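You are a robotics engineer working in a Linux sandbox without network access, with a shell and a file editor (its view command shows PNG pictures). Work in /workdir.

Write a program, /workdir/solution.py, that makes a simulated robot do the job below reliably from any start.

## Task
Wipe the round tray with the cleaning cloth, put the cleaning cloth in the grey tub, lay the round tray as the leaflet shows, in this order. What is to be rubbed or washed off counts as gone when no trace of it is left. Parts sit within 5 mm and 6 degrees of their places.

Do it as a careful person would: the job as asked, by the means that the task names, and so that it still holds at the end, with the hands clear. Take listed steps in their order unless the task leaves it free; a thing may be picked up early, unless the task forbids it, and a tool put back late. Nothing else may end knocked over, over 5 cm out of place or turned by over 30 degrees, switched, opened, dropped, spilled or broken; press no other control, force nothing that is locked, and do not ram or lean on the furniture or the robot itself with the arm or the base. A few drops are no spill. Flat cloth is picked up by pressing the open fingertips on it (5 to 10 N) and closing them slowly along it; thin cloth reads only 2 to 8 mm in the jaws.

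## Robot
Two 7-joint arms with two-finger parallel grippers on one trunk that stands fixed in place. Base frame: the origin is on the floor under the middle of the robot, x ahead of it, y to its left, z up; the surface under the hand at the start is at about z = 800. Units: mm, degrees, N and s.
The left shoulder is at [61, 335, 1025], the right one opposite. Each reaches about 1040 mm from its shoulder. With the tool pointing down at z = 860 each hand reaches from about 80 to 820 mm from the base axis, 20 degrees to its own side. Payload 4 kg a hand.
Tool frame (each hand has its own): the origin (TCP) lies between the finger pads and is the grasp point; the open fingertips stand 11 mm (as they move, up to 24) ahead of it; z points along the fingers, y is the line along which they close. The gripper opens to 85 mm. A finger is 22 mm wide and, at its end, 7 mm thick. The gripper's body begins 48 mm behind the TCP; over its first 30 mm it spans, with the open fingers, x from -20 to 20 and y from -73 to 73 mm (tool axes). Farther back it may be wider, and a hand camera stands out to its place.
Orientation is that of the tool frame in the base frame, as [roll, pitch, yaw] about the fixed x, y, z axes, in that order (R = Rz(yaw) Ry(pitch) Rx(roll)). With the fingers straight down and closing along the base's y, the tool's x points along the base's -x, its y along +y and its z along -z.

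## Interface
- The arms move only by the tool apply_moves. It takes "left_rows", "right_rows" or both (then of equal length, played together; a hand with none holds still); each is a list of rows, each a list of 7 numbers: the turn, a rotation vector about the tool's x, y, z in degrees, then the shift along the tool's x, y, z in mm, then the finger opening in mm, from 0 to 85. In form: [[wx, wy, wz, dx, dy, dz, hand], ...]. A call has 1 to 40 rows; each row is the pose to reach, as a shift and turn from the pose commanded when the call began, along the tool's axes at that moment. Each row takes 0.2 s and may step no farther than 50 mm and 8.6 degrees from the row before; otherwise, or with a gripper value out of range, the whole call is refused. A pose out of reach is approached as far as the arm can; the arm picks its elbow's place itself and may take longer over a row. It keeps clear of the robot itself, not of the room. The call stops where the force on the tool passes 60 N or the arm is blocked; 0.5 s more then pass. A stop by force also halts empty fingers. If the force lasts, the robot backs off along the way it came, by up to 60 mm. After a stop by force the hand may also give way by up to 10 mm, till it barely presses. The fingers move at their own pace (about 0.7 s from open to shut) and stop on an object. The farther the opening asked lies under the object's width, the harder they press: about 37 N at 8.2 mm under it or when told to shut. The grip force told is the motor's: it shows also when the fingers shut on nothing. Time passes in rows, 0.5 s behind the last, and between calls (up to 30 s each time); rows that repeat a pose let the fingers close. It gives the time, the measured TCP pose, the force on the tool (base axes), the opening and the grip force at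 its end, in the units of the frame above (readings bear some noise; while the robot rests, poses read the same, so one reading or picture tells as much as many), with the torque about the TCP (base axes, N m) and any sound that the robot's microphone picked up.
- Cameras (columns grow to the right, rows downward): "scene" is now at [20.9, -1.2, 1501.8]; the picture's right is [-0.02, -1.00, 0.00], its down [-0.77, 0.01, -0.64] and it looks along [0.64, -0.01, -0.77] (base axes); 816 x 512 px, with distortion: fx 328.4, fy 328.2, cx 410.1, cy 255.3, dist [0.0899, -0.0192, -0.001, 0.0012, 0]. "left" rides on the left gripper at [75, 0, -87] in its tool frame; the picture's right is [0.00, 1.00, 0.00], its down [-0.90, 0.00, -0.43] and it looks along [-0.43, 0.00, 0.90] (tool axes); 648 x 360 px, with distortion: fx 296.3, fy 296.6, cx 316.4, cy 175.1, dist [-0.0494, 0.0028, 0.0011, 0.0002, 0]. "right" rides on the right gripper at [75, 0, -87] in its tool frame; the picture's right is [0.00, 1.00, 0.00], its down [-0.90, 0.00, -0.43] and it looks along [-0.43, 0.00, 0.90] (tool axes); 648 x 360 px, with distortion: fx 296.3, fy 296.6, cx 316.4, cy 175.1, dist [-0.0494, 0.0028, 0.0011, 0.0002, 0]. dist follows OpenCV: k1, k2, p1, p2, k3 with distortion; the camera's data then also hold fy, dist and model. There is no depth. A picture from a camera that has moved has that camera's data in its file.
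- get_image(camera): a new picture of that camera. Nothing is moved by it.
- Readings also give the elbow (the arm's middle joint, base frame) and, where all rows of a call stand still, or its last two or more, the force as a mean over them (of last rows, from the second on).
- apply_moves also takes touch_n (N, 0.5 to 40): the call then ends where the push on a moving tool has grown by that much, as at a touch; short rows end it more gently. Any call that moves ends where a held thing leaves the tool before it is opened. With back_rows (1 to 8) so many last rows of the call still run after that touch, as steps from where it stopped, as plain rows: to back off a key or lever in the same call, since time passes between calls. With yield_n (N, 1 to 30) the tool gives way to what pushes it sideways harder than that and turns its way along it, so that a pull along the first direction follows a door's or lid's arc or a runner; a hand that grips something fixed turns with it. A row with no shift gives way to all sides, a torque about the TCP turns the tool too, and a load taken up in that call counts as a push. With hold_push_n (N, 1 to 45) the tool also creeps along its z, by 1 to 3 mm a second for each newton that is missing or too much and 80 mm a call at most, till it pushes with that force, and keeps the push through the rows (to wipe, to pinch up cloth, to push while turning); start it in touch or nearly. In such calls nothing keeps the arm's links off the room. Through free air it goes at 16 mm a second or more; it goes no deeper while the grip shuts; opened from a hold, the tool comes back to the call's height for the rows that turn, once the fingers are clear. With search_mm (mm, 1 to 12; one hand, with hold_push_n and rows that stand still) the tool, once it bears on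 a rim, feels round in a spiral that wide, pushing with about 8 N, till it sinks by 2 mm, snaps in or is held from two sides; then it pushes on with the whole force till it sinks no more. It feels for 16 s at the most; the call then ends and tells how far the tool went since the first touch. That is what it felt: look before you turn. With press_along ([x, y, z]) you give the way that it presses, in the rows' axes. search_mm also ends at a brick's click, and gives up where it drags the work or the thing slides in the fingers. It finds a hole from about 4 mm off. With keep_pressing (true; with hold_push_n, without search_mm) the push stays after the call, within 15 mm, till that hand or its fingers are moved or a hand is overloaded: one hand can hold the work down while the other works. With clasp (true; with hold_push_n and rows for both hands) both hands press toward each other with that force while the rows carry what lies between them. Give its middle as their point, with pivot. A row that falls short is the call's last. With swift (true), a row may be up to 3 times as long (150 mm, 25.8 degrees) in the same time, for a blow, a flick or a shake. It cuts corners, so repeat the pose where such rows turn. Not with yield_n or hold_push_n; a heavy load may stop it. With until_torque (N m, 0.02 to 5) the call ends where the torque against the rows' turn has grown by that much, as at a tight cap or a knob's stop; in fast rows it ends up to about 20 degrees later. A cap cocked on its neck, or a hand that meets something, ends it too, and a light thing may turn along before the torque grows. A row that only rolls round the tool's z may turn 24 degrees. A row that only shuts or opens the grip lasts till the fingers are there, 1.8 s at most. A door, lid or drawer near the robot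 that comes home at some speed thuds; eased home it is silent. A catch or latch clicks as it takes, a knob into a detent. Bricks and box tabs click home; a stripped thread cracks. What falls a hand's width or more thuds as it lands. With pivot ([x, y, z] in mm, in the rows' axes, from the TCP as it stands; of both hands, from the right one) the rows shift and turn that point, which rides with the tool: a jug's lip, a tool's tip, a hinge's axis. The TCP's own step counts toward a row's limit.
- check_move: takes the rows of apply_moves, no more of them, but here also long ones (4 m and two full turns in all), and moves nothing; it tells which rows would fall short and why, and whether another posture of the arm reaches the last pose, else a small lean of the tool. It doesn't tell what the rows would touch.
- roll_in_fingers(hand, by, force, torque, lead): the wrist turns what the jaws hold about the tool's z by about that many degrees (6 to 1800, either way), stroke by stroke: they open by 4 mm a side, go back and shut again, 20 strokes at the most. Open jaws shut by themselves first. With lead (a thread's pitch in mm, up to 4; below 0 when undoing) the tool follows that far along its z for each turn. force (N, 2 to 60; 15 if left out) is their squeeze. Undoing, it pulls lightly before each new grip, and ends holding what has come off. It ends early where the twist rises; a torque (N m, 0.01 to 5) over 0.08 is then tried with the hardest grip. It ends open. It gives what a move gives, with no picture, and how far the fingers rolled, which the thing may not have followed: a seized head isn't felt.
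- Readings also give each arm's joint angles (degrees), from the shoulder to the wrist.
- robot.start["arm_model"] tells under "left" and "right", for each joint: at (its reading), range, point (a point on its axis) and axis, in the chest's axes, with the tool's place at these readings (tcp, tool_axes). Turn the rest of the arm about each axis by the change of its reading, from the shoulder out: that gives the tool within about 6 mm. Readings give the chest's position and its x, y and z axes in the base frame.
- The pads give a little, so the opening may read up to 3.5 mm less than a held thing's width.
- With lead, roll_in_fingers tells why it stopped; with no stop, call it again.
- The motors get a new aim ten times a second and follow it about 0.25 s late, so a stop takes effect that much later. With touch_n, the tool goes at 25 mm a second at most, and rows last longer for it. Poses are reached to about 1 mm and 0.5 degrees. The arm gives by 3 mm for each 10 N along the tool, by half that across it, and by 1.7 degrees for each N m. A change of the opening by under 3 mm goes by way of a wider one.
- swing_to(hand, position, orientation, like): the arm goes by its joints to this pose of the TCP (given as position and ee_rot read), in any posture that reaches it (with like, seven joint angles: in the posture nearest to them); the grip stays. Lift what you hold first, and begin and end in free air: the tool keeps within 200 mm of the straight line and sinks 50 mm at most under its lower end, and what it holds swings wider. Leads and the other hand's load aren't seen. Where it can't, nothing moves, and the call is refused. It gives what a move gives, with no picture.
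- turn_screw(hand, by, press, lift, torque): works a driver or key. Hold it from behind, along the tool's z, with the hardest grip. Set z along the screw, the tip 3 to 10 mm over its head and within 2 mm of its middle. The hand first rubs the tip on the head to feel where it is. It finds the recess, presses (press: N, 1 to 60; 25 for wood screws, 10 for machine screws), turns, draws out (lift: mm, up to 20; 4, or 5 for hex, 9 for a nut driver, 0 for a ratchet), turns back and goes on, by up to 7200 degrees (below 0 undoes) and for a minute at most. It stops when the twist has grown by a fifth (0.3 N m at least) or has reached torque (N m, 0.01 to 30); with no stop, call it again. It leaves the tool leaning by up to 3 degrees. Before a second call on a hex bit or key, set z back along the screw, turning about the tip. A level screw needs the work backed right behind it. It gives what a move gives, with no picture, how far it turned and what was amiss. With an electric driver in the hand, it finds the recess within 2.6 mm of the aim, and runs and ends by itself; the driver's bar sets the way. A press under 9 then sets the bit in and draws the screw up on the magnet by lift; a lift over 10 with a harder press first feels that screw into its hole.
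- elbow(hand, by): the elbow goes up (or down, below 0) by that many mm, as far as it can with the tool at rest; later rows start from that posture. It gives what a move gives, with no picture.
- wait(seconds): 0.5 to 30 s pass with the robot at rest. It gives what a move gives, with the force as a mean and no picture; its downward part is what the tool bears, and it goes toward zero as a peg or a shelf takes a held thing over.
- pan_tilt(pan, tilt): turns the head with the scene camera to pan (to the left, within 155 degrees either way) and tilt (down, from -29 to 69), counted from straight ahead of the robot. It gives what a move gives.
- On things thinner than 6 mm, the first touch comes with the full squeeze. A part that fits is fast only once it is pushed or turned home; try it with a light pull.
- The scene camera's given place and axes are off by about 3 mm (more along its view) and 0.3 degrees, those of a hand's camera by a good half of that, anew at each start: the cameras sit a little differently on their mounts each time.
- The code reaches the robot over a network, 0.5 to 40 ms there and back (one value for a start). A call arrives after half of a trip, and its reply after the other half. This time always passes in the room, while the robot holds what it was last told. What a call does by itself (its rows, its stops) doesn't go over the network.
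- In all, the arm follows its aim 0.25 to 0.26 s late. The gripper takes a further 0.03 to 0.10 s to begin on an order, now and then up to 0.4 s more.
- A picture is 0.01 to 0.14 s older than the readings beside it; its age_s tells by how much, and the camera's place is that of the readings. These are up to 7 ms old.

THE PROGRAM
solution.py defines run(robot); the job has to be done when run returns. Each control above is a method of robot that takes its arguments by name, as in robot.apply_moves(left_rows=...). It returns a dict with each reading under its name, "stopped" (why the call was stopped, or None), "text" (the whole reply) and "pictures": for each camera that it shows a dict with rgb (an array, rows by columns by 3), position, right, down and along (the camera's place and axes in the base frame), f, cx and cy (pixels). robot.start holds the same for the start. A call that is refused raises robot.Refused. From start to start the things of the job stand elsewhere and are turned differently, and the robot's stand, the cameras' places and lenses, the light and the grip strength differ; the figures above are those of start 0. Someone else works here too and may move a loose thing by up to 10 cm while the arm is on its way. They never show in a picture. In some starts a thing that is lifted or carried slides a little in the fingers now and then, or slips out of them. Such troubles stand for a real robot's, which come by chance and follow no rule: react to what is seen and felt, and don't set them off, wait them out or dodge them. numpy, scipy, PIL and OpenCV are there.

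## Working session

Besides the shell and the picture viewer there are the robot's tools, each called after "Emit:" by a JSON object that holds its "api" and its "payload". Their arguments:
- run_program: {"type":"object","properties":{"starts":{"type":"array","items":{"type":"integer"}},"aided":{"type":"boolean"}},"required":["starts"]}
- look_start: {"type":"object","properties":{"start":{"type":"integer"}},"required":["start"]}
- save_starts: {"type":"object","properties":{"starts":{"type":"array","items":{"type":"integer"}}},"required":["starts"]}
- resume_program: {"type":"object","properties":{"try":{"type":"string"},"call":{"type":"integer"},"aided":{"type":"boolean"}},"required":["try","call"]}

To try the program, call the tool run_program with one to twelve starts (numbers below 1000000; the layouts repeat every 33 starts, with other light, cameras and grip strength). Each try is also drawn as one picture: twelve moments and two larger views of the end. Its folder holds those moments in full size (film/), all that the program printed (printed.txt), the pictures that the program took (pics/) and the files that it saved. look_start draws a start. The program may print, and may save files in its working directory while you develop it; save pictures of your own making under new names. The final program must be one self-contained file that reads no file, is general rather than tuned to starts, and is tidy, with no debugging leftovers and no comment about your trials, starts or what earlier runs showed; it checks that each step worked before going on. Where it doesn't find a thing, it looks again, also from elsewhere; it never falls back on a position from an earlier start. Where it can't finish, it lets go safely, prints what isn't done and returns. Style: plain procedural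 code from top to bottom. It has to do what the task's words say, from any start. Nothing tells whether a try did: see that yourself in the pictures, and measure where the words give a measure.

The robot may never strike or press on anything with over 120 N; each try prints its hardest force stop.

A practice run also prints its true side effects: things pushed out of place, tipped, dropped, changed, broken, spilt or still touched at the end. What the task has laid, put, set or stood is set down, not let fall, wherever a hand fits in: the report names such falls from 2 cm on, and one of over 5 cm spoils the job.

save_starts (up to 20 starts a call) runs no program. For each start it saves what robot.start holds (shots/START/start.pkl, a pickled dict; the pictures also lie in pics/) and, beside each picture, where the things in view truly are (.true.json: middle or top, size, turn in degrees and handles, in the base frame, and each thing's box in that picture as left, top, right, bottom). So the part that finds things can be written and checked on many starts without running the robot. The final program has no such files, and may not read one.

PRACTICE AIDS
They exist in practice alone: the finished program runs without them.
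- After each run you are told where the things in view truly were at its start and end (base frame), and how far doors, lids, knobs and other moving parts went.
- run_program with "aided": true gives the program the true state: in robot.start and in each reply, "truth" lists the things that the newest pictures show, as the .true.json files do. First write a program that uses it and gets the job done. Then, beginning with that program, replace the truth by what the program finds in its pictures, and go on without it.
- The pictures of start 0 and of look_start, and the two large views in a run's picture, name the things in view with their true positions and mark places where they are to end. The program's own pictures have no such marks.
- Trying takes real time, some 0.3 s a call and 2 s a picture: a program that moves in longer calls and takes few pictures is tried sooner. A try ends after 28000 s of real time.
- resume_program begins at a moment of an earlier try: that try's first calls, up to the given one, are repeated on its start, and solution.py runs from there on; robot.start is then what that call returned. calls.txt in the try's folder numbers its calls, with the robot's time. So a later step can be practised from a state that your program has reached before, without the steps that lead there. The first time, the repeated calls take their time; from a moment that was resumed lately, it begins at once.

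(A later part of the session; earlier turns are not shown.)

View /workdir/v/m0.png

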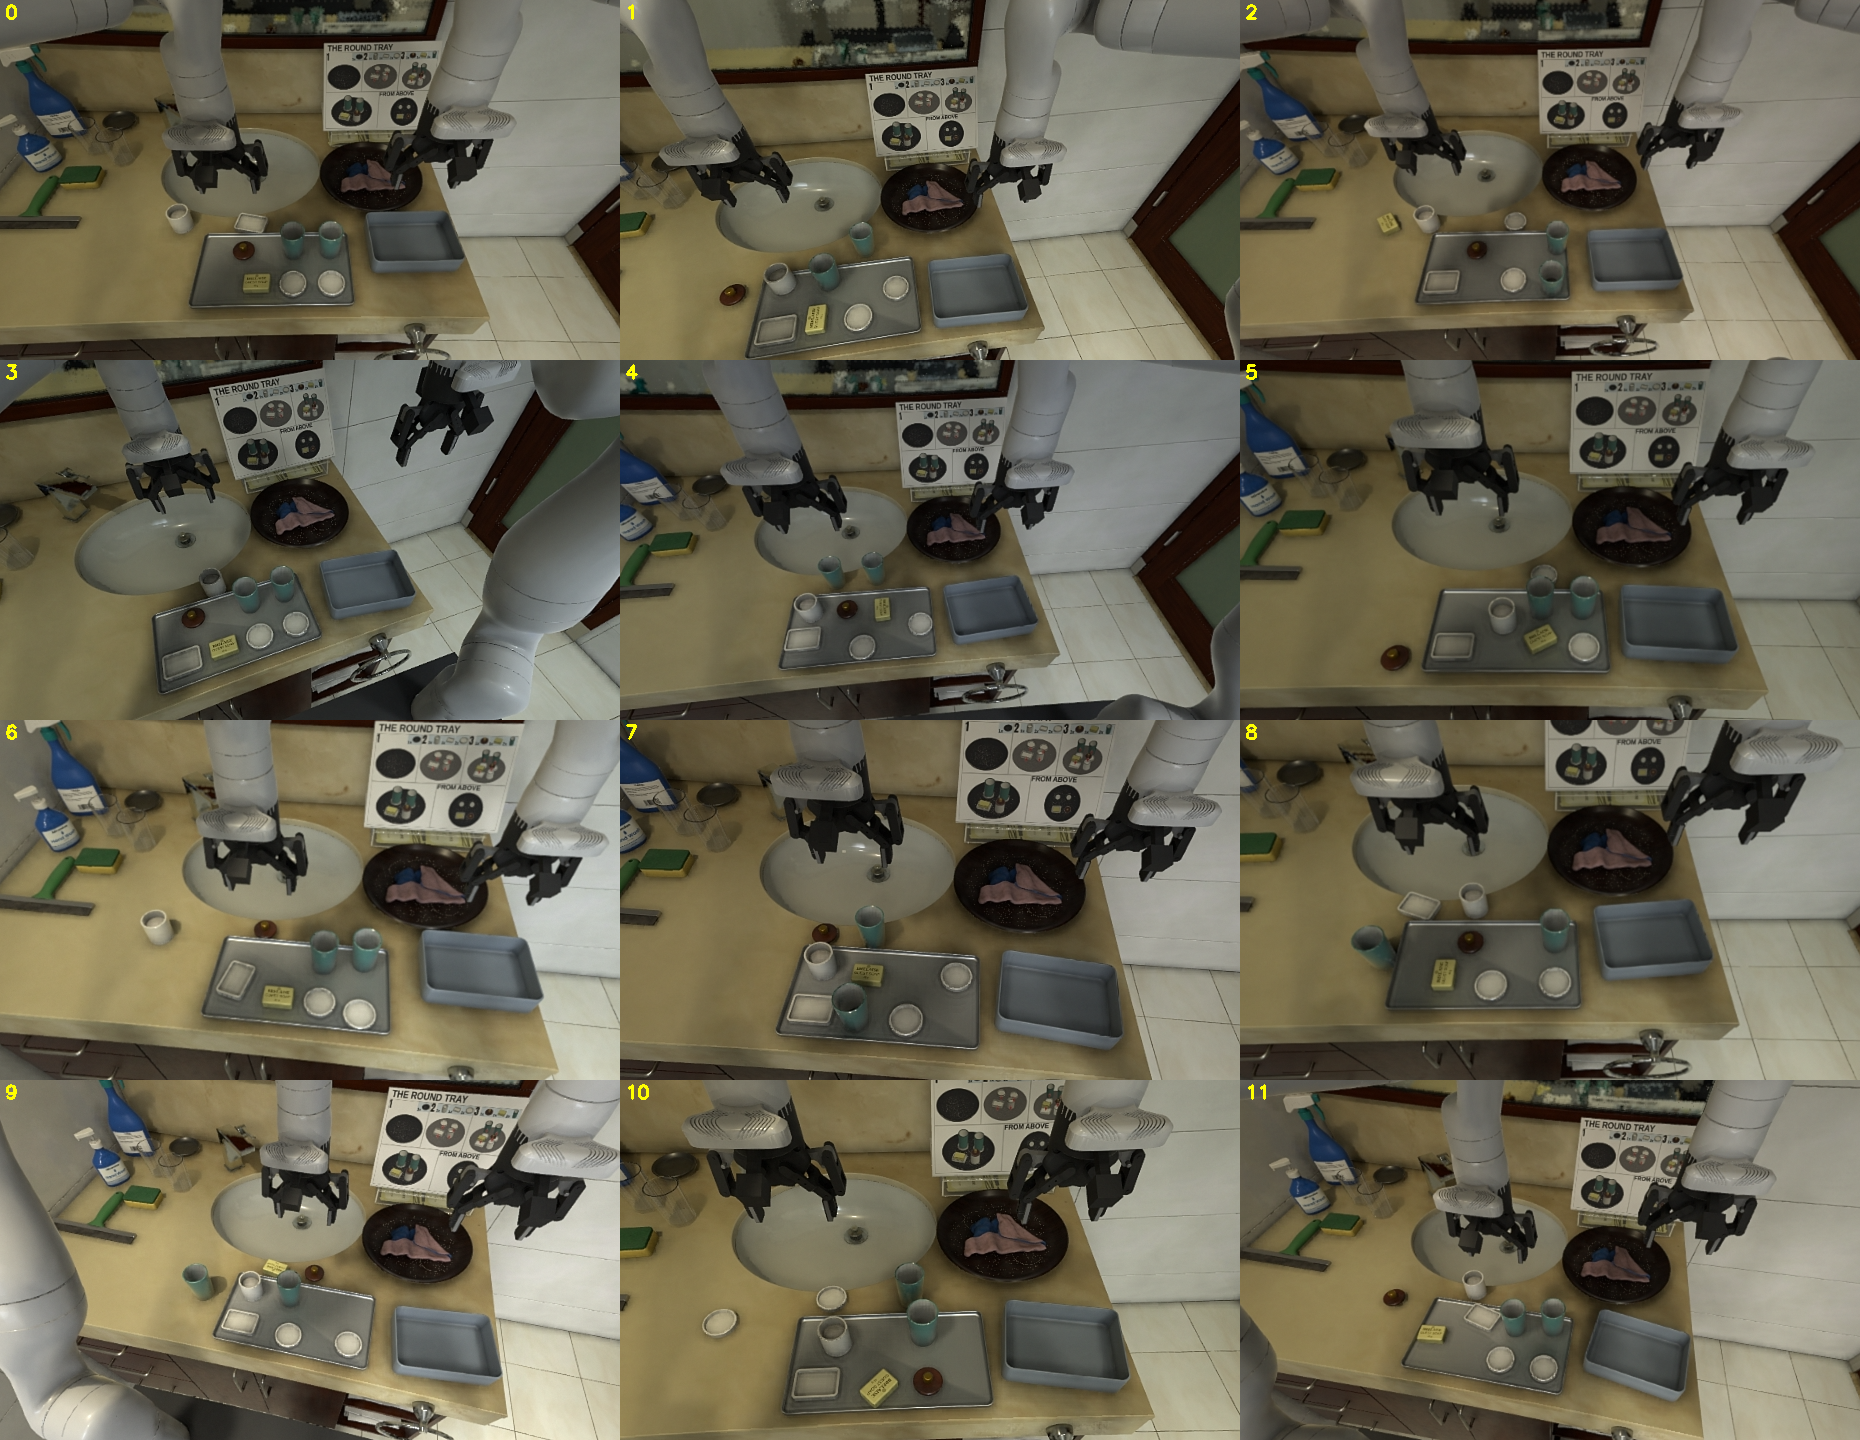

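View /workdir/v/m1.png

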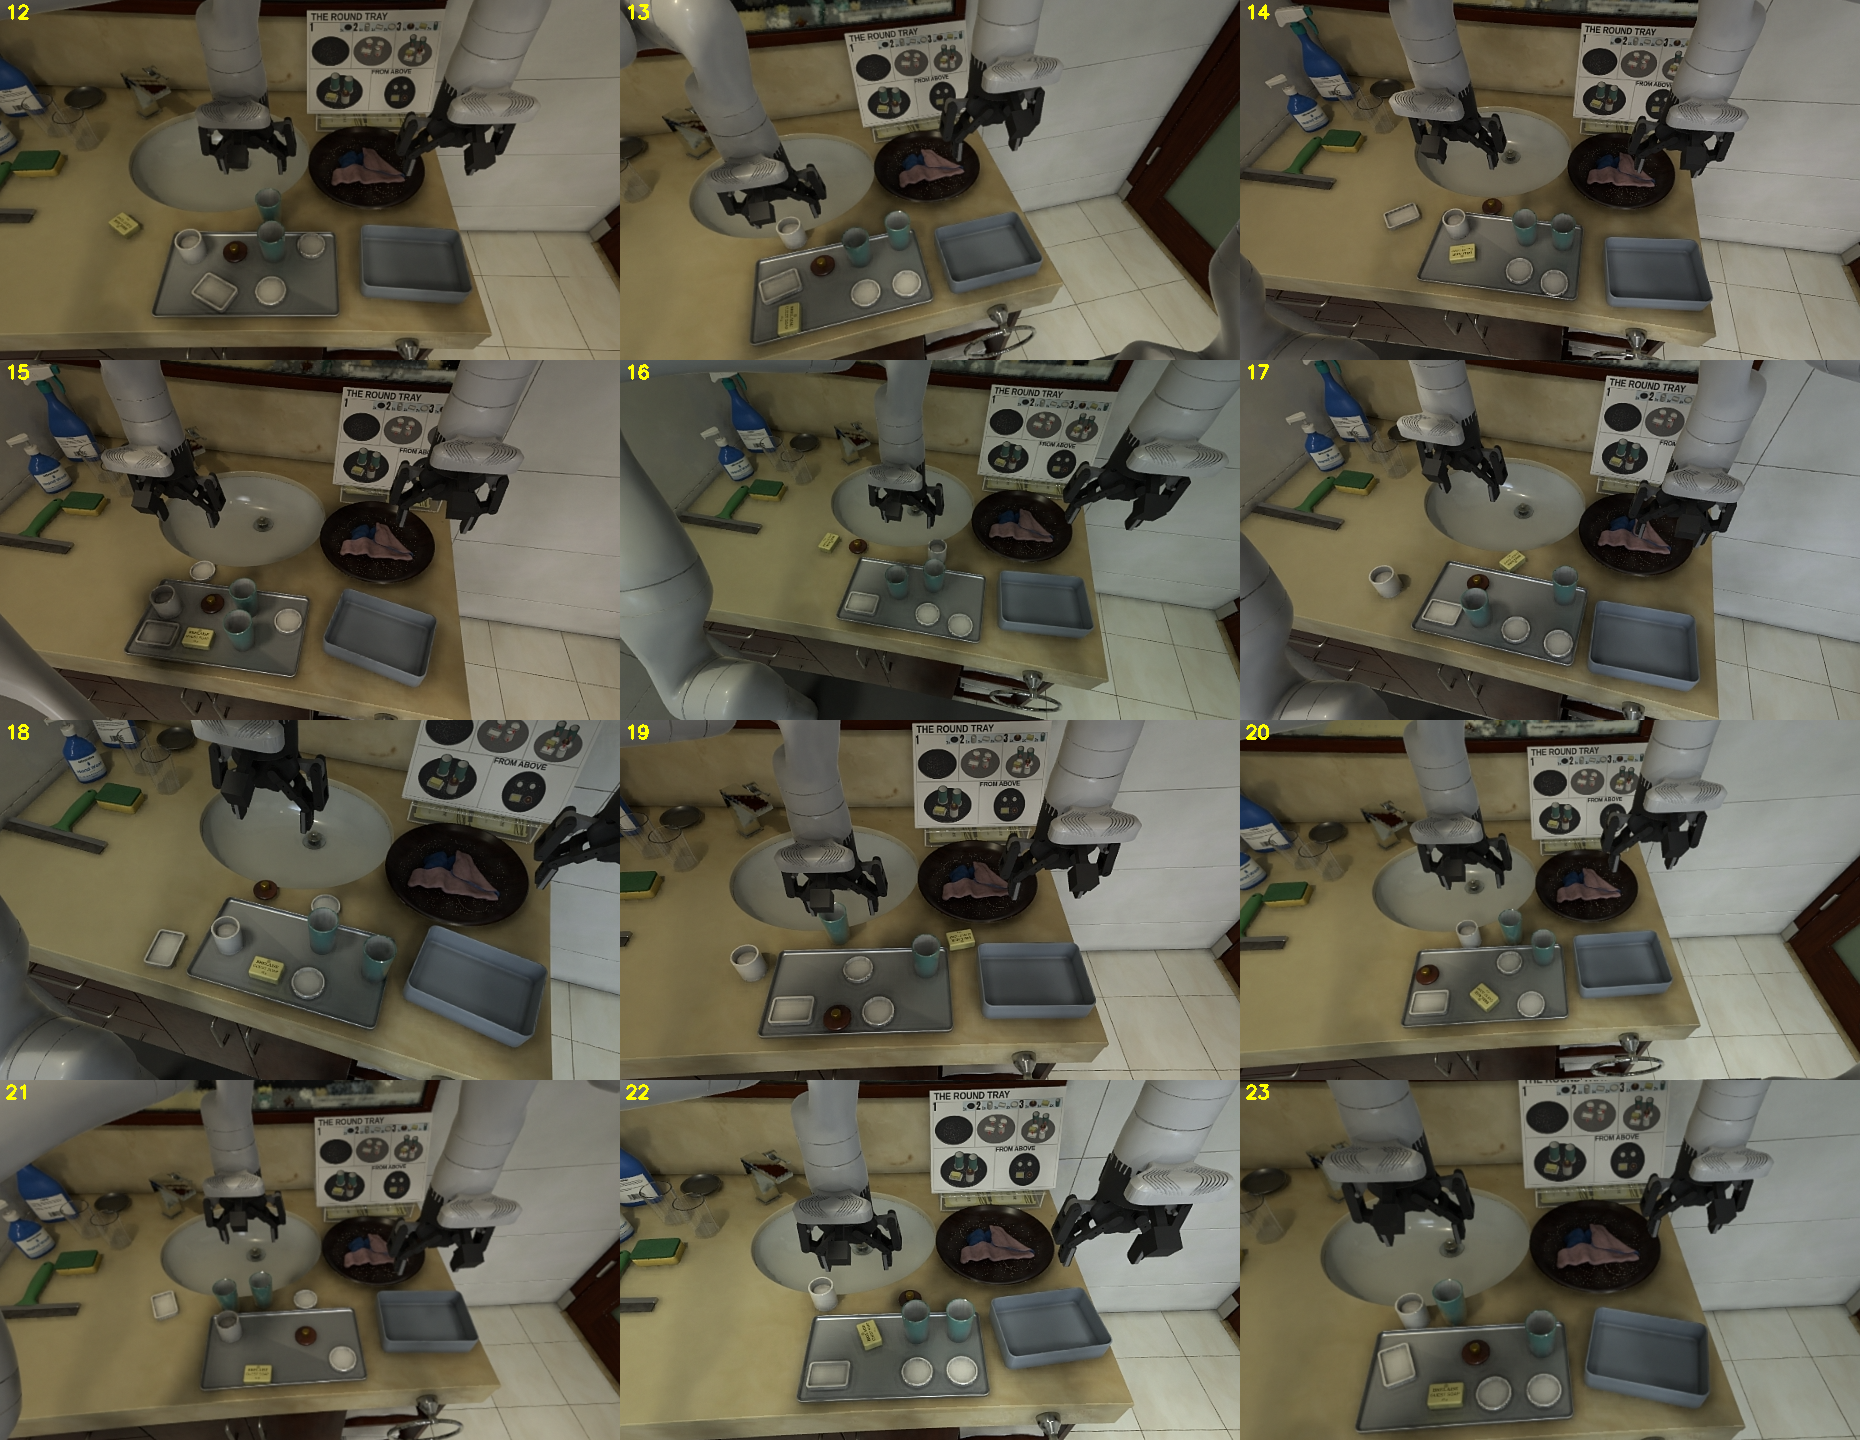

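View /workdir/v/m2.png

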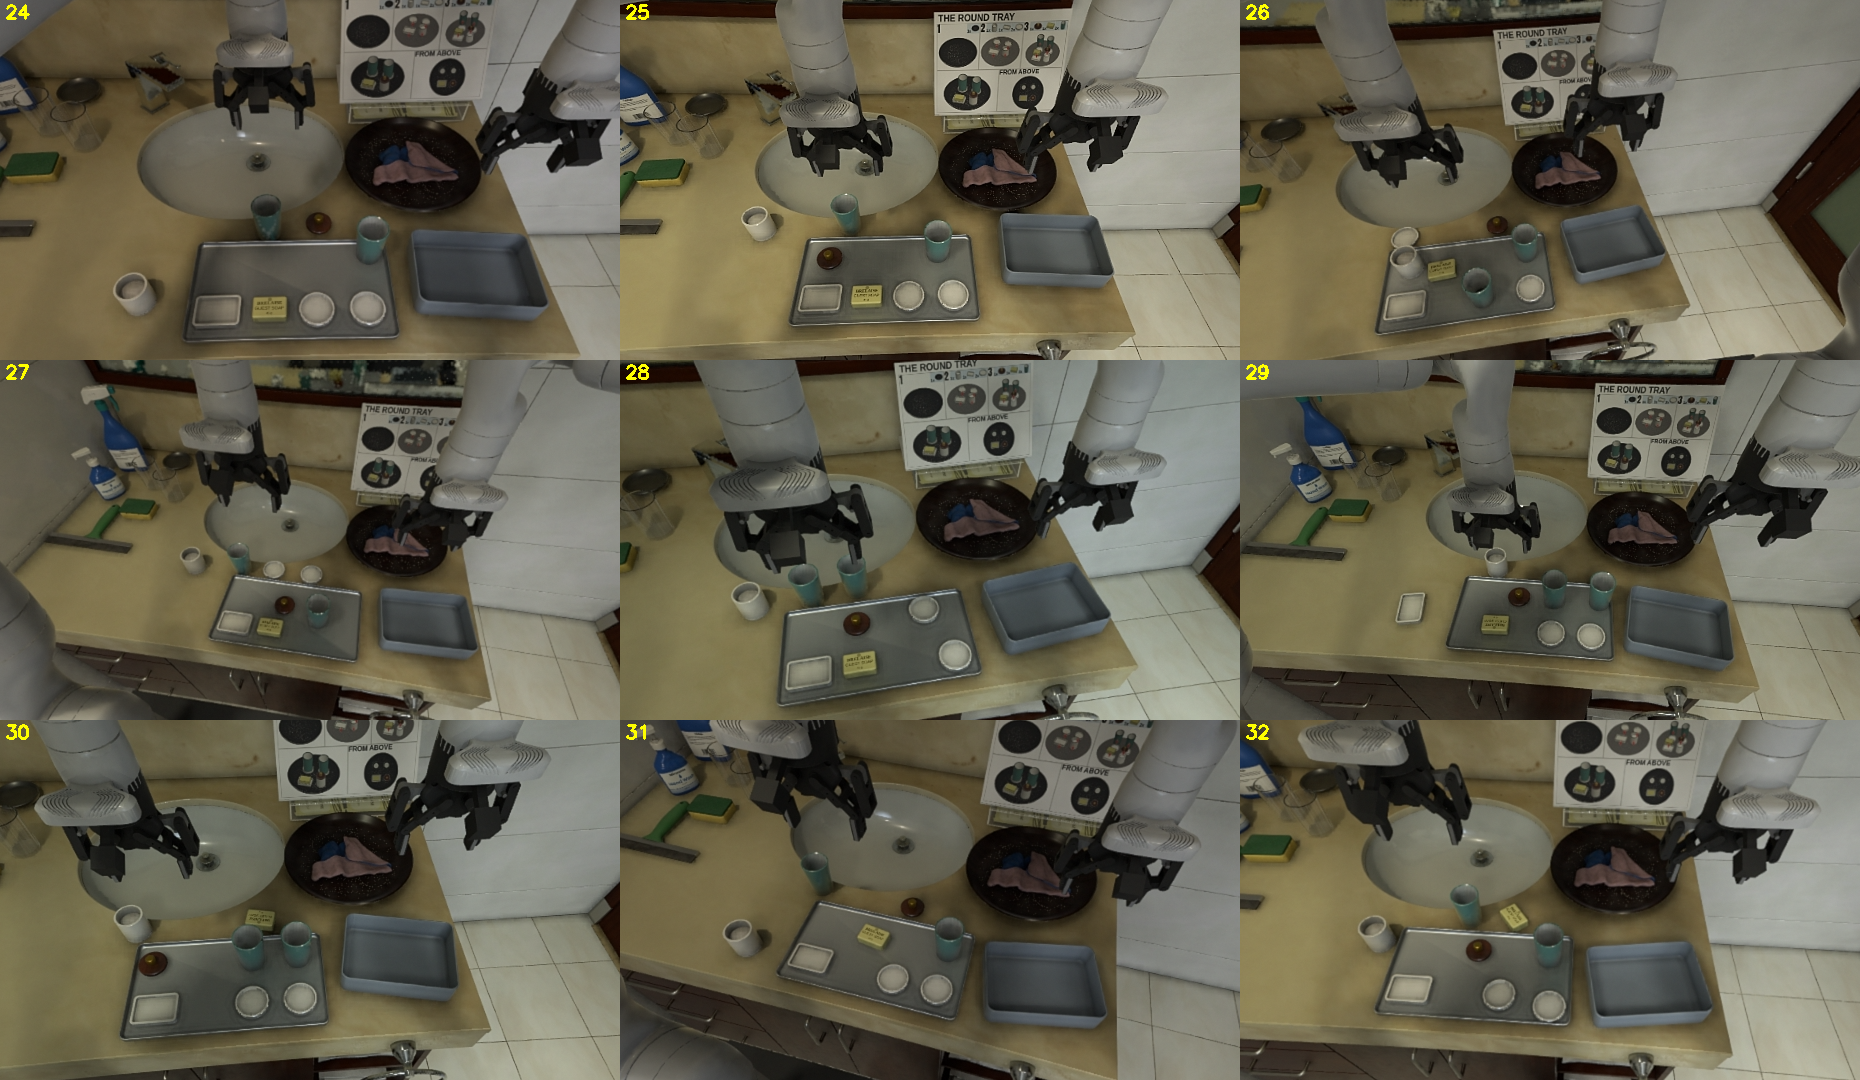

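```bash
cd /workdir; python3 -c "
import json,pickle
for s in range(33):
    d={}
    T=json.load(open(f'shots/{s}/pics/000_scene.true.json'))['things']
    st=pickle.load(open(f'shots/{s}/start.pkl','rb'))
    o=f'{s:2d} '
    for t in T:
        n=t['name']
        if n in('round tray','grey tub','steel service tray'): o+=f\"{n[:5]} {t['centre'][:2]} {t['yaw']} {t['foot_top_z'][0]} | \"
    print(o, st['left_position'],st['right_position'],st['head pan, tilt'],st['pictures']['scene']['position'],st['pictures']['scene']['f'],st['pictures']['left']['f'],st['pictures']['right']['f'],st['pictures']['left']['rgb'].shape,st['pictures']['scene']['rgb'].shape, st['chest position'],len(T))
"
```

```text
 0 round [742.0, -195.0] -90.0 800.0 | steel [435.0, 75.0] -90.0 800.0 | grey  [495.0, -261.0] -89.0 800.0 |  [439.3, 136.0, 1083.0] [414.1, -199.8, 1116.4] [-0.9, 50.1] [ 2.0900e+01 -1.2000e+00  1.5018e+03] 328.4 296.3 296.3 (360, 648, 3) (512, 816, 3) [-0.2, 0.0, 1024.7] 13
 1 round [692.0, -95.0] -90.0 800.0 | grey  [359.0, -157.0] -91.0 800.0 | steel [380.0, 163.0] -89.0 800.0 |  [477.4, 260.0, 1076.0] [414.4, -199.3, 1076.4] [-7.5, 48.8] [  21.4  -10.2 1503.5] 310.5 296.3 296.3 (360, 648, 3) (512, 816, 3) [-0.2, -0.2, 1024.9] 13
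 2 round [692.0, -145.0] -90.0 800.0 | grey  [383.0, -218.0] -89.0 800.0 | steel [385.0, 125.0] -90.0 800.0 |  [490.9, 232.8, 1047.5] [476.7, -261.2, 1067.6] [-1.2, 52.9] [  18.2   -1.5 1498.1] 293.2 296.3 296.3 (360, 648, 3) (512, 816, 3) [-0.1, 0.0, 1024.7] 13
 3 round [692.0, -245.0] -90.0 800.0 | steel [385.0, 25.0] -90.0 800.0 | grey  [376.0, -310.0] -99.0 800.0 |  [542.3, 37.4, 1071.9] [422.6, -404.9, 1146.8] [-21.1, 54.9] [  11.4  -25.9 1495.5] 312.9 296.3 296.3 (360, 648, 3) (512, 816, 3) [0.0, 0.0, 1024.8] 13
 4 round [692.0, -145.0] -90.0 800.0 | grey  [382.0, -191.0] -85.0 800.0 | steel [375.0, 135.0] -90.0 800.0 |  [426.0, 173.6, 1115.6] [418.4, -191.0, 1095.3] [-5.3, 54.1] [  16.7   -6.8 1496.5] 292.7 296.3 296.3 (360, 648, 3) (512, 816, 3) [0.1, -0.0, 1024.9] 13
 5 round [742.0, -195.0] -90.0 800.0 | grey  [439.0, -243.0] -93.0 800.0 | steel [435.0, 75.0] -90.0 800.0 |  [442.2, 125.4, 1133.8] [481.6, -252.2, 1080.8] [0.6, 50.7] [2.030e+01 8.000e-01 1.501e+03] 375.9 296.3 296.3 (360, 648, 3) (512, 816, 3) [-0.1, -0.2, 1024.7] 13
 6 round [742.0, -195.0] -90.0 800.0 | grey  [490.0, -277.0] -91.0 800.0 | steel [435.0, 75.0] -90.0 800.0 |  [440.5, 131.6, 1076.6] [484.2, -246.9, 1047.2] [6.0, 51.6] [  19.1    7.9 1499.8] 383.5 296.3 296.3 (360, 648, 3) (512, 816, 3) [0.2, -0.1, 1024.7] 14
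 7 round [692.0, -145.0] -90.0 800.0 | grey  [392.0, -197.0] -96.0 800.0 | steel [385.0, 125.0] -90.0 800.0 |  [434.9, 149.4, 1114.6] [488.8, -237.7, 1060.6] [4.5, 53.2] [  18.2    5.8 1496.9] 400.9 296.3 296.3 (360, 648, 3) (512, 816, 3) [0.2, -0.1, 1024.7] 13
 8 round [692.0, -145.0] -90.0 800.0 | steel [385.0, 125.0] -90.0 800.0 | grey  [428.0, -201.0] -85.0 800.0 |  [431.3, 159.9, 1085.6] [406.8, -214.5, 1127.1] [0.0, 57.9] [  13.    -0.  1491.9] 382.6 296.3 296.3 (360, 648, 3) (512, 816, 3) [0.0, 0.3, 1025.0] 13
 9 round [692.0, -145.0] -90.0 800.0 | steel [385.0, 125.0] -90.0 800.0 | grey  [378.0, -212.0] -84.0 800.0 |  [445.2, 115.3, 1089.5] [424.7, -176.1, 1138.0] [12.6, 56.6] [  12.7   15.4 1493.4] 316.0 296.3 296.3 (360, 648, 3) (512, 816, 3) [-0.2, 0.1, 1024.8] 13
10 round [692.0, -195.0] -90.0 800.0 | grey  [389.0, -260.0] -99.0 800.0 | steel [380.0, 58.0] -90.0 800.0 |  [431.1, 159.8, 1130.8] [418.8, -189.6, 1129.5] [-2.3, 53.3] [  17.8   -3.  1497.6] 406.0 296.3 296.3 (360, 648, 3) (512, 816, 3) [0.0, 0.2, 1024.8] 13
11 round [692.0, -45.0] -90.0 800.0 | steel [385.0, 225.0] -90.0 800.0 | grey  [410.0, -110.0] -100.0 800.0 |  [418.8, 189.8, 1080.2] [445.4, -113.8, 1132.9] [10.8, 52.0] [  17.8   14.1 1499.2] 325.4 296.3 296.3 (360, 648, 3) (512, 816, 3) [-0.2, 0.1, 1024.8] 13
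12 round [692.0, -145.0] -90.0 800.0 | steel [385.0, 125.0] -90.0 800.0 | grey  [398.0, -212.0] -93.0 800.0 |  [449.6, 96.4, 1061.4] [414.8, -198.8, 1097.1] [0.2, 53.0] [1.8100e+01 2.0000e-01 1.4979e+03] 357.5 296.3 296.3 (360, 648, 3) (512, 816, 3) [0.0, -0.0, 1024.7] 13
13 round [742.0, -195.0] -90.0 800.0 | steel [435.0, 75.0] -90.0 800.0 | grey  [416.0, -252.0] -89.0 800.0 |  [442.7, 123.8, 1040.5] [409.4, -209.8, 1146.5] [-14.5, 50.9] [  17.7  -19.  1500.8] 348.1 296.3 296.3 (360, 648, 3) (512, 816, 3) [0.2, -0.2, 1024.8] 13
14 round [692.0, -95.0] -90.0 800.0 | grey  [370.0, -171.0] -84.0 800.0 | steel [385.0, 175.0] -90.0 800.0 |  [406.7, 214.7, 1092.7] [439.4, -135.3, 1086.1] [8.1, 53.9] [  16.5   10.2 1496.8] 322.6 296.3 296.3 (360, 648, 3) (512, 816, 3) [-0.1, 0.1, 1024.8] 13
15 round [692.0, -45.0] -90.0 800.0 | steel [380.0, 279.0] -89.0 800.0 | grey  [402.0, -67.0] -102.0 800.0 |  [444.7, 313.1, 1068.4] [448.0, -102.2, 1121.3] [10.1, 52.2] [  17.7   13.2 1499. ] 345.9 296.3 296.3 (360, 648, 3) (512, 816, 3) [-0.0, 0.2, 1024.9] 13
16 round [692.0, -145.0] -90.0 800.0 | steel [385.0, 125.0] -90.0 800.0 | grey  [416.0, -199.0] -86.0 800.0 |  [438.2, 139.6, 1044.0] [413.1, -202.6, 1131.4] [10.7, 56.1] [  13.7   13.2 1493.9] 293.7 296.3 296.3 (360, 648, 3) (512, 816, 3) [-0.1, 0.1, 1024.8] 13
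17 round [692.0, -45.0] -90.0 800.0 | grey  [365.0, -91.0] -87.0 800.0 | steel [385.0, 225.0] -90.0 800.0 |  [463.2, 284.5, 1082.1] [453.1, -79.0, 1067.2] [14.1, 54.0] [  15.    17.9 1496.7] 340.2 296.3 296.3 (360, 648, 3) (512, 816, 3) [-0.1, 0.1, 1024.6] 13
18 round [692.0, -95.0] -90.0 800.0 | grey  [421.0, -156.0] -100.0 800.0 | steel [385.0, 175.0] -90.0 800.0 |  [412.9, 202.2, 1125.4] [417.3, -193.6, 1111.9] [17.4, 56.3] [  11.5   21.2 1493.9] 402.5 296.3 296.3 (360, 648, 3) (512, 816, 3) [0.2, -0.0, 1024.8] 13
19 round [742.0, -145.0] -90.0 800.0 | steel [435.0, 125.0] -90.0 800.0 | grey  [436.0, -223.0] -91.0 800.0 |  [443.2, 122.8, 1046.9] [420.3, -186.1, 1099.5] [-1.8, 51.3] [  19.8   -2.3 1500.3] 385.8 296.3 296.3 (360, 648, 3) (512, 816, 3) [-0.1, -0.0, 1024.6] 13
20 round [692.0, -145.0] -90.0 800.0 | steel [385.0, 125.0] -90.0 800.0 | grey  [409.0, -191.0] -88.0 800.0 |  [445.4, 114.7, 1084.0] [423.7, -178.8, 1133.5] [-2.9, 53.9] [  17.2   -3.6 1496.8] 319.1 296.3 296.3 (360, 648, 3) (512, 816, 3) [0.0, -0.1, 1024.6] 13
21 round [742.0, -245.0] -90.0 800.0 | steel [435.0, 25.0] -90.0 800.0 | grey  [472.0, -315.0] -93.0 800.0 |  [538.1, 76.3, 1063.6] [398.4, -230.0, 1103.0] [-4.2, 50.8] [  20.1   -5.5 1500.8] 330.3 296.3 296.3 (360, 648, 3) (512, 816, 3) [0.0, -0.2, 1024.8] 13
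22 round [742.0, -195.0] -90.0 800.0 | steel [430.0, 54.0] -90.0 800.0 | grey  [470.0, -265.0] -83.0 800.0 |  [449.1, 97.6, 1061.1] [386.2, -249.9, 1124.7] [-1.8, 50.6] [  20.3   -2.4 1501.1] 378.6 296.3 296.3 (360, 648, 3) (512, 816, 3) [-0.0, 0.1, 1024.9] 13
23 round [692.0, -145.0] -90.0 800.0 | grey  [390.0, -201.0] -105.0 800.0 | steel [385.0, 125.0] -90.0 800.0 |  [436.7, 143.7, 1110.1] [487.8, -240.2, 1055.3] [-3.6, 52.4] [  18.6   -4.7 1498.7] 409.3 296.3 296.3 (360, 648, 3) (512, 816, 3) [-0.0, -0.0, 1024.8] 13
24 round [692.0, -245.0] -90.0 800.0 | grey  [397.0, -301.0] -94.0 800.0 | steel [385.0, 25.0] -90.0 800.0 |  [540.7, 54.5, 1068.3] [444.1, -313.2, 1059.9] [-1.1, 52.4] [  18.6   -1.5 1498.8] 413.1 296.3 296.3 (360, 648, 3) (512, 816, 3) [-0.1, -0.0, 1024.9] 13
25 round [692.0, -195.0] -90.0 800.0 | steel [385.0, 75.0] -90.0 800.0 | grey  [432.0, -273.0] -94.0 800.0 |  [444.8, 117.1, 1071.3] [408.1, -211.8, 1106.8] [-1.5, 52.5] [  18.6   -1.9 1498.6] 362.4 296.3 296.3 (360, 648, 3) (512, 816, 3) [-0.2, -0.1, 1024.7] 13
26 round [692.0, -145.0] -90.0 800.0 | steel [385.0, 125.0] -90.0 800.0 | grey  [420.0, -209.0] -83.0 800.0 |  [435.9, 146.5, 1089.0] [429.9, -163.1, 1125.0] [-8.0, 52.9] [  17.5  -10.4 1498.1] 329.1 296.3 296.3 (360, 648, 3) (512, 816, 3) [0.1, 0.1, 1024.9] 13
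27 round [692.0, -145.0] -90.0 800.0 | grey  [409.0, -208.0] -87.0 800.0 | steel [385.0, 125.0] -90.0 800.0 |  [421.3, 184.3, 1142.5] [435.9, -146.4, 1080.5] [9.3, 53.7] [  16.5   11.9 1497.1] 297.7 296.3 296.3 (360, 648, 3) (512, 816, 3) [0.0, 0.2, 1024.7] 13
28 round [742.0, -245.0] -90.0 800.0 | grey  [450.0, -308.0] -84.0 800.0 | steel [435.0, 25.0] -90.0 800.0 |  [368.7, 74.7, 1134.9] [448.9, -306.1, 1050.6] [-9.8, 50.4] [  19.5  -13.  1501.4] 399.6 296.3 296.3 (360, 648, 3) (512, 816, 3) [-0.3, 0.1, 1024.8] 14
29 round [742.0, -195.0] -90.0 800.0 | steel [435.0, 75.0] -90.0 800.0 | grey  [422.0, -243.0] -98.0 800.0 |  [441.8, 128.1, 1040.2] [397.8, -230.7, 1134.7] [4.3, 51.9] [  19.     5.6 1499.4] 337.5 296.3 296.3 (360, 648, 3) (512, 816, 3) [-0.1, 0.0, 1024.9] 13
30 round [692.0, -145.0] -90.0 800.0 | steel [385.0, 125.0] -90.0 800.0 | grey  [408.0, -203.0] -101.0 800.0 |  [420.8, 185.7, 1084.8] [412.1, -204.4, 1117.4] [-4.2, 55.8] [  15.1   -5.2 1494.3] 395.2 296.3 296.3 (360, 648, 3) (512, 816, 3) [0.0, -0.0, 1024.8] 13
31 round [692.0, -45.0] -90.0 800.0 | grey  [396.0, -98.0] -78.0 800.0 | steel [385.0, 225.0] -90.0 800.0 |  [378.3, 261.3, 1146.4] [442.2, -125.4, 1054.6] [14.8, 56.0] [  12.8   18.2 1494.2] 385.0 296.3 296.3 (360, 648, 3) (512, 816, 3) [-0.0, -0.0, 1024.9] 13
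32 round [692.0, -95.0] -90.0 800.0 | grey  [374.0, -147.0] -82.0 800.0 | steel [385.0, 175.0] -90.0 800.0 |  [410.5, 207.6, 1144.5] [419.6, -188.3, 1085.4] [4.4, 55.3] [  15.5    5.6 1495. ] 383.8 296.3 296.3 (360, 648, 3) (512, 816, 3) [-0.1, -0.1, 1024.9] 13
```

Emit:
{"api": "look_start", "payload": {"start": 24}}

```text
time_s: 0.0
left_position: [540.7, 54.5, 1068.3]
left_ee_rot: [-180.0, 0.0, -180.0]
left_ft_force: [-0.7, -0.5, 0.3]
left_torque: [-0.01, 0.02, 0.01]
left_width: 85.4
left_finger_force: 0.1
left_joint angles: [21.0, 36.2, -19.6, 53.4, 11.4, 92.0, 143.4]
left_elbow: [292.0, 245.6, 1365.6]
right_position: [444.1, -313.2, 1059.9]
right_ee_rot: [-180.0, 0.0, -180.0]
right_ft_force: [0.4, -0.8, 0.5]
right_torque: [0.0, 0.02, -0.01]
right_width: 85.3
right_finger_force: 0.1
right_joint angles: [-49.3, 31.5, -83.5, 90.5, 31.4, 86.2, 144.5]
right_elbow: [191.2, -498.9, 1389.0]
chest position: [-0.1, -0.0, 1024.9]
chest axes: [[1.0, -0.0002, 0.0], [0.0002, 1.0, 0.0], [0.0, 0.0, 1.0]]
head pan, tilt: [-1.1, 52.4]
pictures: runs/003_start24/pics/000_scene.png, runs/003_start24/pics/000_right.png, runs/003_start24/pics/000_left.png
```

```bash
cd /workdir; python3 -c "
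import json
for s in (6,28):
  for t in json.load(open(f'shots/{s}/pics/000_scene.true.json'))['things']: print(s,t)
for c in ('left','right'):
  print(set(t['name'] for s in range(33) for t in json.load(open(f'shots/{s}/pics/000_{c}.true.json'))['things']))
"
cat > lib0.py <<'E'
import numpy as np, cv2
from scipy.spatial.transform import Rotation as Rot
E
cat > solution.py <<'E'
import numpy as np, cv2, pickle
from scipy.spatial.transform import Rotation as Rot
def R_of(e): return Rot.from_euler('xyz',e,degrees=True).as_matrix()
def run(robot):
    st=robot.start
    def swing(h,p,R):
        try:
            r=robot.swing_to(hand=h,position=list(map(float,p)),orientation=list(Rot.from_matrix(R).as_euler('xyz',degrees=True)))
            print(r['text'])
        except robot.Refused as e: print('REF',e)
    T={t['name']:t for t in st['truth']['things']} if isinstance(st['truth'],dict) else {t['name']:t for t in st['truth']}
    print(st['truth'])
    c=np.array(T['round tray']['centre'])
    # tool z forward-down, camera on top
    def ori(pitch,flip):
        a=np.radians(pitch)
        z=np.array([np.sin(a),0,-np.cos(a)])
        y=np.array([0,1.,0])*(-1 if flip else 1)
        return np.column_stack([np.cross(y,z),y,z])
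    swing('right',[c[0]-150,c[1],1050],ori(45,0))
    robot.get_image(camera='right')
    swing('right',[c[0],c[1],1050],ori(45,0))
    robot.get_image(camera='right')
    swing('right',[c[0]+50,c[1],1080],ori(45,0))
    robot.get_image(camera='right')
    swing('right',[c[0]+100,c[1],1000],ori(45,0))
    robot.get_image(camera='right')
    r=robot.get_image(camera='scene')
    print(r.keys())
    swing('right',[c[0],c[1],950],ori(-25,0))
    robot.get_image(camera='right')
E
```

```text
6 {'name': 'cleaning cloth', 'centre': [736.0, -196.0, 818.0], 'corners': [[800.0, -221.0, 821.0], [778.0, -133.0, 809.0], [685.0, -113.0, 807.0], [697.0, -291.0, 814.0]], 'top_z': 835.0, 'box': [486, 185, 565, 224]}
6 {'name': 'round tray', 'centre': [742.0, -195.0, 815.0], 'size': [302.0, 302.0, 30.0], 'yaw': -90.0, 'tilt': 0, 'foot_top_z': [800.0, 830.0], 'box': [462, 162, 590, 250]}
6 {'name': 'cloth tub', 'top': [490.0, -277.0, 804.0], 'size': [204.0, 144.0], 'yaw': -91.0}
6 {'name': 'coaster', 'centre': [389.0, 30.0, 810.0], 'size': [63.0, 63.0, 12.0], 'yaw': -90.0, 'tilt': 0, 'foot_top_z': [804.0, 815.0], 'box': [404, 308, 435, 338]}
6 {'name': 'tooth beaker', 'centre': [481.0, 30.0, 848.0], 'size': [58.0, 57.0, 88.0], 'yaw': -90.0, 'tilt': 0, 'foot_top_z': [804.0, 892.0], 'box': [410, 250, 439, 295]}
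6 {'name': 'coaster', 'centre': [371.0, -50.0, 810.0], 'size': [63.0, 63.0, 12.0], 'yaw': 89.0, 'tilt': 0, 'foot_top_z': [804.0, 815.0], 'box': [443, 319, 476, 351]}
6 {'name': 'tooth beaker', 'centre': [496.0, -55.0, 848.0], 'size': [58.0, 57.0, 88.0], 'yaw': 41.0, 'tilt': 0, 'foot_top_z': [804.0, 892.0], 'box': [452, 248, 482, 293]}
6 {'name': 'oblong soap dish', 'centre': [423.0, 207.0, 810.0], 'size': [80.0, 56.0, 13.0], 'yaw': -14.0, 'tilt': 0, 'foot_top_z': [804.0, 817.0], 'box': [316, 280, 356, 321]}
6 {'name': 'wrapped soap', 'centre': [389.0, 113.0, 815.0], 'size': [60.0, 40.0, 22.0], 'yaw': -90.0, 'tilt': 0, 'foot_top_z': [804.0, 826.0], 'box': [361, 305, 394, 329]}
6 {'name': 'cotton pad jar', 'centre': [528.0, 406.0, 830.0], 'size': [54.0, 54.0, 60.0], 'yaw': -12.0, 'tilt': 0, 'foot_top_z': [800.0, 860.0], 'box': [240, 230, 274, 265]}
6 {'name': 'jar lid', 'centre': [564.0, 172.0, 815.0], 'size': [54.0, 54.0, 31.0], 'yaw': -148.0, 'tilt': 0, 'foot_top_z': [800.0, 831.0], 'box': [354, 240, 377, 259]}
6 {'name': 'grey tub', 'centre': [490.0, -277.0, 827.0], 'size': [210.0, 150.0, 55.0], 'yaw': -91.0, 'tilt': 0, 'foot_top_z': [800.0, 855.0], 'box': [517, 250, 644, 334]}
6 {'name': 'steel service tray', 'centre': [435.0, 75.0, 807.0], 'size': [370.0, 200.0, 14.0], 'yaw': -90.0, 'tilt': 0, 'foot_top_z': [800.0, 814.0], 'box': [300, 255, 492, 357]}
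6 {'name': 'towel ring', 'centre': [260.0, -250.0, 670.0], 'handles': [[260.0, -250.0, 595.0]], 'moves': 'turns', 'axis': [0.0, 1.0, 0.0], 'pivot': [260.0, -250.0, 745.0], 'now': 0.0, 'shut_open': [0.0, 100.0], 'box': [506, 413, 604, 444]}
28 {'name': 'cleaning cloth', 'centre': [736.0, -246.0, 818.0], 'corners': [[800.0, -271.0, 821.0], [778.0, -183.0, 809.0], [685.0, -163.0, 807.0], [697.0, -341.0, 814.0]], 'top_z': 835.0, 'box': [424, 179, 499, 222]}
28 {'name': 'round tray', 'centre': [742.0, -245.0, 815.0], 'size': [302.0, 302.0, 30.0], 'yaw': -90.0, 'tilt': 0, 'foot_top_z': [800.0, 830.0], 'box': [396, 156, 517, 242]}
28 {'name': 'cloth tub', 'top': [450.0, -308.0, 804.0], 'size': [204.0, 144.0], 'yaw': -84.0}
28 {'name': 'coaster', 'centre': [495.0, -74.0, 810.0], 'size': [63.0, 63.0, 12.0], 'yaw': -28.0, 'tilt': 0, 'foot_top_z': [804.0, 815.0], 'box': [389, 276, 419, 303]}
28 {'name': 'tooth beaker', 'centre': [564.0, 155.0, 844.0], 'size': [58.0, 57.0, 88.0], 'yaw': 6.0, 'tilt': 0, 'foot_top_z': [800.0, 888.0], 'box': [268, 243, 305, 288]}
28 {'name': 'coaster', 'centre': [380.0, -116.0, 810.0], 'size': [63.0, 63.0, 12.0], 'yaw': 171.0, 'tilt': 0, 'foot_top_z': [804.0, 815.0], 'box': [419, 320, 452, 352]}
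28 {'name': 'tooth beaker', 'centre': [575.0, 61.0, 844.0], 'size': [58.0, 57.0, 88.0], 'yaw': 5.0, 'tilt': 0, 'foot_top_z': [800.0, 888.0], 'box': [317, 234, 348, 279]}
28 {'name': 'oblong soap dish', 'centre': [389.0, 155.0, 810.0], 'size': [80.0, 56.0, 13.0], 'yaw': -90.0, 'tilt': 0, 'foot_top_z': [804.0, 817.0], 'box': [265, 336, 313, 372]}
28 {'name': 'wrapped soap', 'centre': [389.0, 63.0, 815.0], 'size': [60.0, 40.0, 22.0], 'yaw': -90.0, 'tilt': 0, 'foot_top_z': [804.0, 826.0], 'box': [323, 331, 357, 359]}
28 {'name': 'cotton pad jar', 'centre': [560.0, 270.0, 830.0], 'size': [54.0, 54.0, 60.0], 'yaw': 175.0, 'tilt': 0, 'foot_top_z': [800.0, 860.0], 'box': [211, 262, 249, 301]}
28 {'name': 'jar lid', 'centre': [481.0, 65.0, 819.0], 'size': [54.0, 54.0, 31.0], 'yaw': -90.0, 'tilt': 0, 'foot_top_z': [804.0, 835.0], 'box': [323, 291, 351, 316]}
28 {'name': 'grey tub', 'centre': [450.0, -308.0, 827.0], 'size': [210.0, 150.0, 55.0], 'yaw': -84.0, 'tilt': 0, 'foot_top_z': [800.0, 855.0], 'box': [460, 242, 592, 336]}
28 {'name': 'steel service tray', 'centre': [435.0, 25.0, 807.0], 'size': [370.0, 200.0, 14.0], 'yaw': -90.0, 'tilt': 0, 'foot_top_z': [800.0, 814.0], 'box': [255, 269, 462, 388]}
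28 {'name': 'towel ring', 'centre': [260.0, -300.0, 670.0], 'handles': [[260.0, -300.0, 595.0]], 'moves': 'turns', 'axis': [0.0, 1.0, 0.0], 'pivot': [260.0, -300.0, 745.0], 'now': 0.0, 'shut_open': [0.0, 100.0], 'box': [490, 391, 580, 427]}
{'steel service tray', 'towel ring', 'coaster', 'tooth beaker', 'cotton pad jar', 'cleaning cloth', 'jar lid', 'round tray', 'grey tub', 'wrapped soap', 'cloth tub', 'oblong soap dish'}
{'steel service tray', 'towel ring', 'coaster', 'tooth beaker', 'cotton pad jar', 'cleaning cloth', 'jar lid', 'round tray', 'grey tub', 'wrapped soap', 'cloth tub', 'oblong soap dish'}
```

Emit:
{"api": "run_program", "payload": {"starts": [24], "aided": true}}

```text
start 24: the program ran to its end; ended at 9 s after 11 calls; force stops 0; side effects: none; picture: runs/004_start24/film.png
truly, at the start (base frame, mm): cleaning cloth middle [686.0, -246.0, 818.0]; round tray middle [692.0, -245.0, 815.0], turned -90.0 degrees; cloth tub top [397.0, -301.0, 804.0], turned -94.0 degrees; coaster middle [339.0, -20.0, 810.0], turned -90.0 degrees; tooth beaker middle [455.0, -124.0, 848.0], turned 39.0 degrees; coaster middle [339.0, -110.0, 810.0], turned -90.0 degrees; tooth beaker middle [515.0, 72.0, 844.0], turned 149.0 degrees; oblong soap dish middle [339.0, 155.0, 810.0], turned -90.0 degrees; wrapped soap middle [339.0, 63.0, 815.0], turned -90.0 degrees; cotton pad jar middle [366.0, 296.0, 830.0], turned -16.0 degrees; jar lid middle [530.0, -30.0, 815.0], turned -175.0 degrees; grey tub middle [397.0, -301.0, 827.0], turned -94.0 degrees; steel service tray middle [385.0, 25.0, 807.0], turned -90.0 degrees
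truly, at the end (base frame, mm): cleaning cloth middle [686.0, -246.0, 818.0]; round tray middle [692.0, -245.0, 815.0], turned -90.0 degrees; cloth tub top [397.0, -301.0, 804.0], turned -94.0 degrees; coaster middle [339.0, -20.0, 810.0], turned -90.0 degrees; tooth beaker middle [455.0, -124.0, 848.0], turned 39.0 degrees; coaster middle [339.0, -110.0, 810.0], turned -90.0 degrees; tooth beaker middle [515.0, 72.0, 844.0], turned 149.0 degrees; oblong soap dish middle [339.0, 155.0, 810.0], turned -90.0 degrees; wrapped soap middle [339.0, 63.0, 815.0], turned -90.0 degrees; cotton pad jar middle [366.0, 296.0, 830.0], turned -16.0 degrees; jar lid middle [530.0, -30.0, 815.0], turned -175.0 degrees; leaflet middle [932.0, -260.0, 967.0], turned -90.0 degrees; amenity box lid middle [938.0, -260.0, 859.0], turned to -0.0 degrees (shut 0.0, open 100.0); shower cap sachet middle [906.0, -194.0, 808.0]; amenity box middle [945.0, -260.0, 828.0], turned -90.0 degrees; cotton buds sachet middle [909.0, -330.0, 808.0]
truly, parts that move: amenity box lid turns from 0 (shut) to 100 (open) degrees: -0 at the start, -0 to -0 on the way, -0 at the end
 0.0]
right_width: 85.3
right_finger_force: 0.0
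right_joint angles: [-1.2, 2.9, -19.5, 121.3, 48.5, 18.3, 120.3]
right_elbow: [80.6, -332.3, 1445.4]
chest position: [-0.1, -0.0, 1024.9]
chest axes: [[1.0, 0.0, 0.0], [0.0, 1.0, 0.0], [0.0, 0.0, 1.0]]
head pan, tilt: [-1.1, 52.4]
time_s: 6.0
left_position: [540.7, 54.5, 1068.4]
left_ee_rot: [-180.0, 0.0, -180.0]
left_ft_force: [0.3, -0.1, 0.4]
left_torque: [0.04, -0.05, -0.01]
left_width: 85.4
left_finger_force: 0.1
left_joint angles: [21.0, 36.2, -19.6, 53.4, 11.4, 92.0, 143.4]
left_elbow: [292.0, 245.6, 1365.6]
right_position: [691.8, -245.5, 1049.4]
right_ee_rot: [-179.9, 45.0, -180.0]
right_ft_force: [0.4, -0.8, 0.4]
right_torque: [0.02, -0.04, 0.0]
right_width: 85.3
right_finger_force: 0.0
right_joint angles: [-1.5, 21.5, -17.8, 98.0, 44.1, 22.3, 131.9]
right_elbow: [214.3, -341.5, 1416.2]
chest position: [-0.1, -0.0, 1024.9]
chest axes: [[1.0, 0.0, 0.0], [0.0, 1.0, 0.0], [0.0, 0.0, 1.0]]
head pan, tilt: [-1.1, 52.4]
time_s: 7.4
left_position: [540.7, 54.5, 1068.5]
left_ee_rot: [-180.0, 0.0, -180.0]
left_ft_force: [-0.2, 0.5, -0.3]
left_torque: [-0.01, -0.01, -0.03]
left_width: 85.4
left_finger_force: 0.1
left_joint angles: [21.0, 36.2, -19.6, 53.4, 11.4, 92.0, 143.4]
left_elbow: [292.0, 245.6, 1365.6]
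right_position: [742.1, -245.5, 1080.3]
right_ee_rot: [-180.0, 45.1, 180.0]
right_ft_force: [0.1, 0.8, 0.2]
right_torque: [-0.03, -0.03, 0.01]
right_width: 85.3
right_finger_force: 0.1
right_joint angles: [-9.8, 28.1, -31.3, 84.8, 46.3, 32.6, 135.9]
right_elbow: [249.4, -368.7, 1396.8]
chest position: [-0.1, -0.0, 1024.9]
chest axes: [[1.0, 0.0, 0.0], [0.0, 1.0, 0.0], [0.0, 0.0, 1.0]]
head pan, tilt: [-1.1, 52.4]
time_s: 8.7
left_position: [540.7, 54.6, 1068.4]
left_ee_rot: [-180.0, 0.0, -180.0]
left_ft_force: [1.2, 0.3, -0.2]
left_torque: [-0.03, 0.0, 0.02]
left_width: 85.4
left_finger_force: 0.0
left_joint angles: [21.0, 36.2, -19.6, 53.4, 11.4, 92.0, 143.4]
left_elbow: [292.0, 245.6, 1365.6]
right_position: [791.9, -244.9, 999.8]
right_ee_rot: [-180.0, 45.1, -179.9]
right_ft_force: [-0.4, -0.5, 0.1]
right_torque: [0.02, 0.02, -0.02]
right_width: 85.3
right_finger_force: 0.1
right_joint angles: [-4.3, 37.7, -23.3, 82.5, 54.1, 25.0, 128.6]
right_elbow: [314.4, -357.7, 1358.4]
chest position: [-0.1, -0.0, 1024.9]
chest axes: [[1.0, 0.0, 0.0], [0.0, 1.0, 0.0], [0.0, 0.0, 1.0]]
head pan, tilt: [-1.1, 52.4]
dict_keys(['stopped', 'text', 'taken', 'truth', 'pictures'])
REF it found no way there; nothing moved
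```

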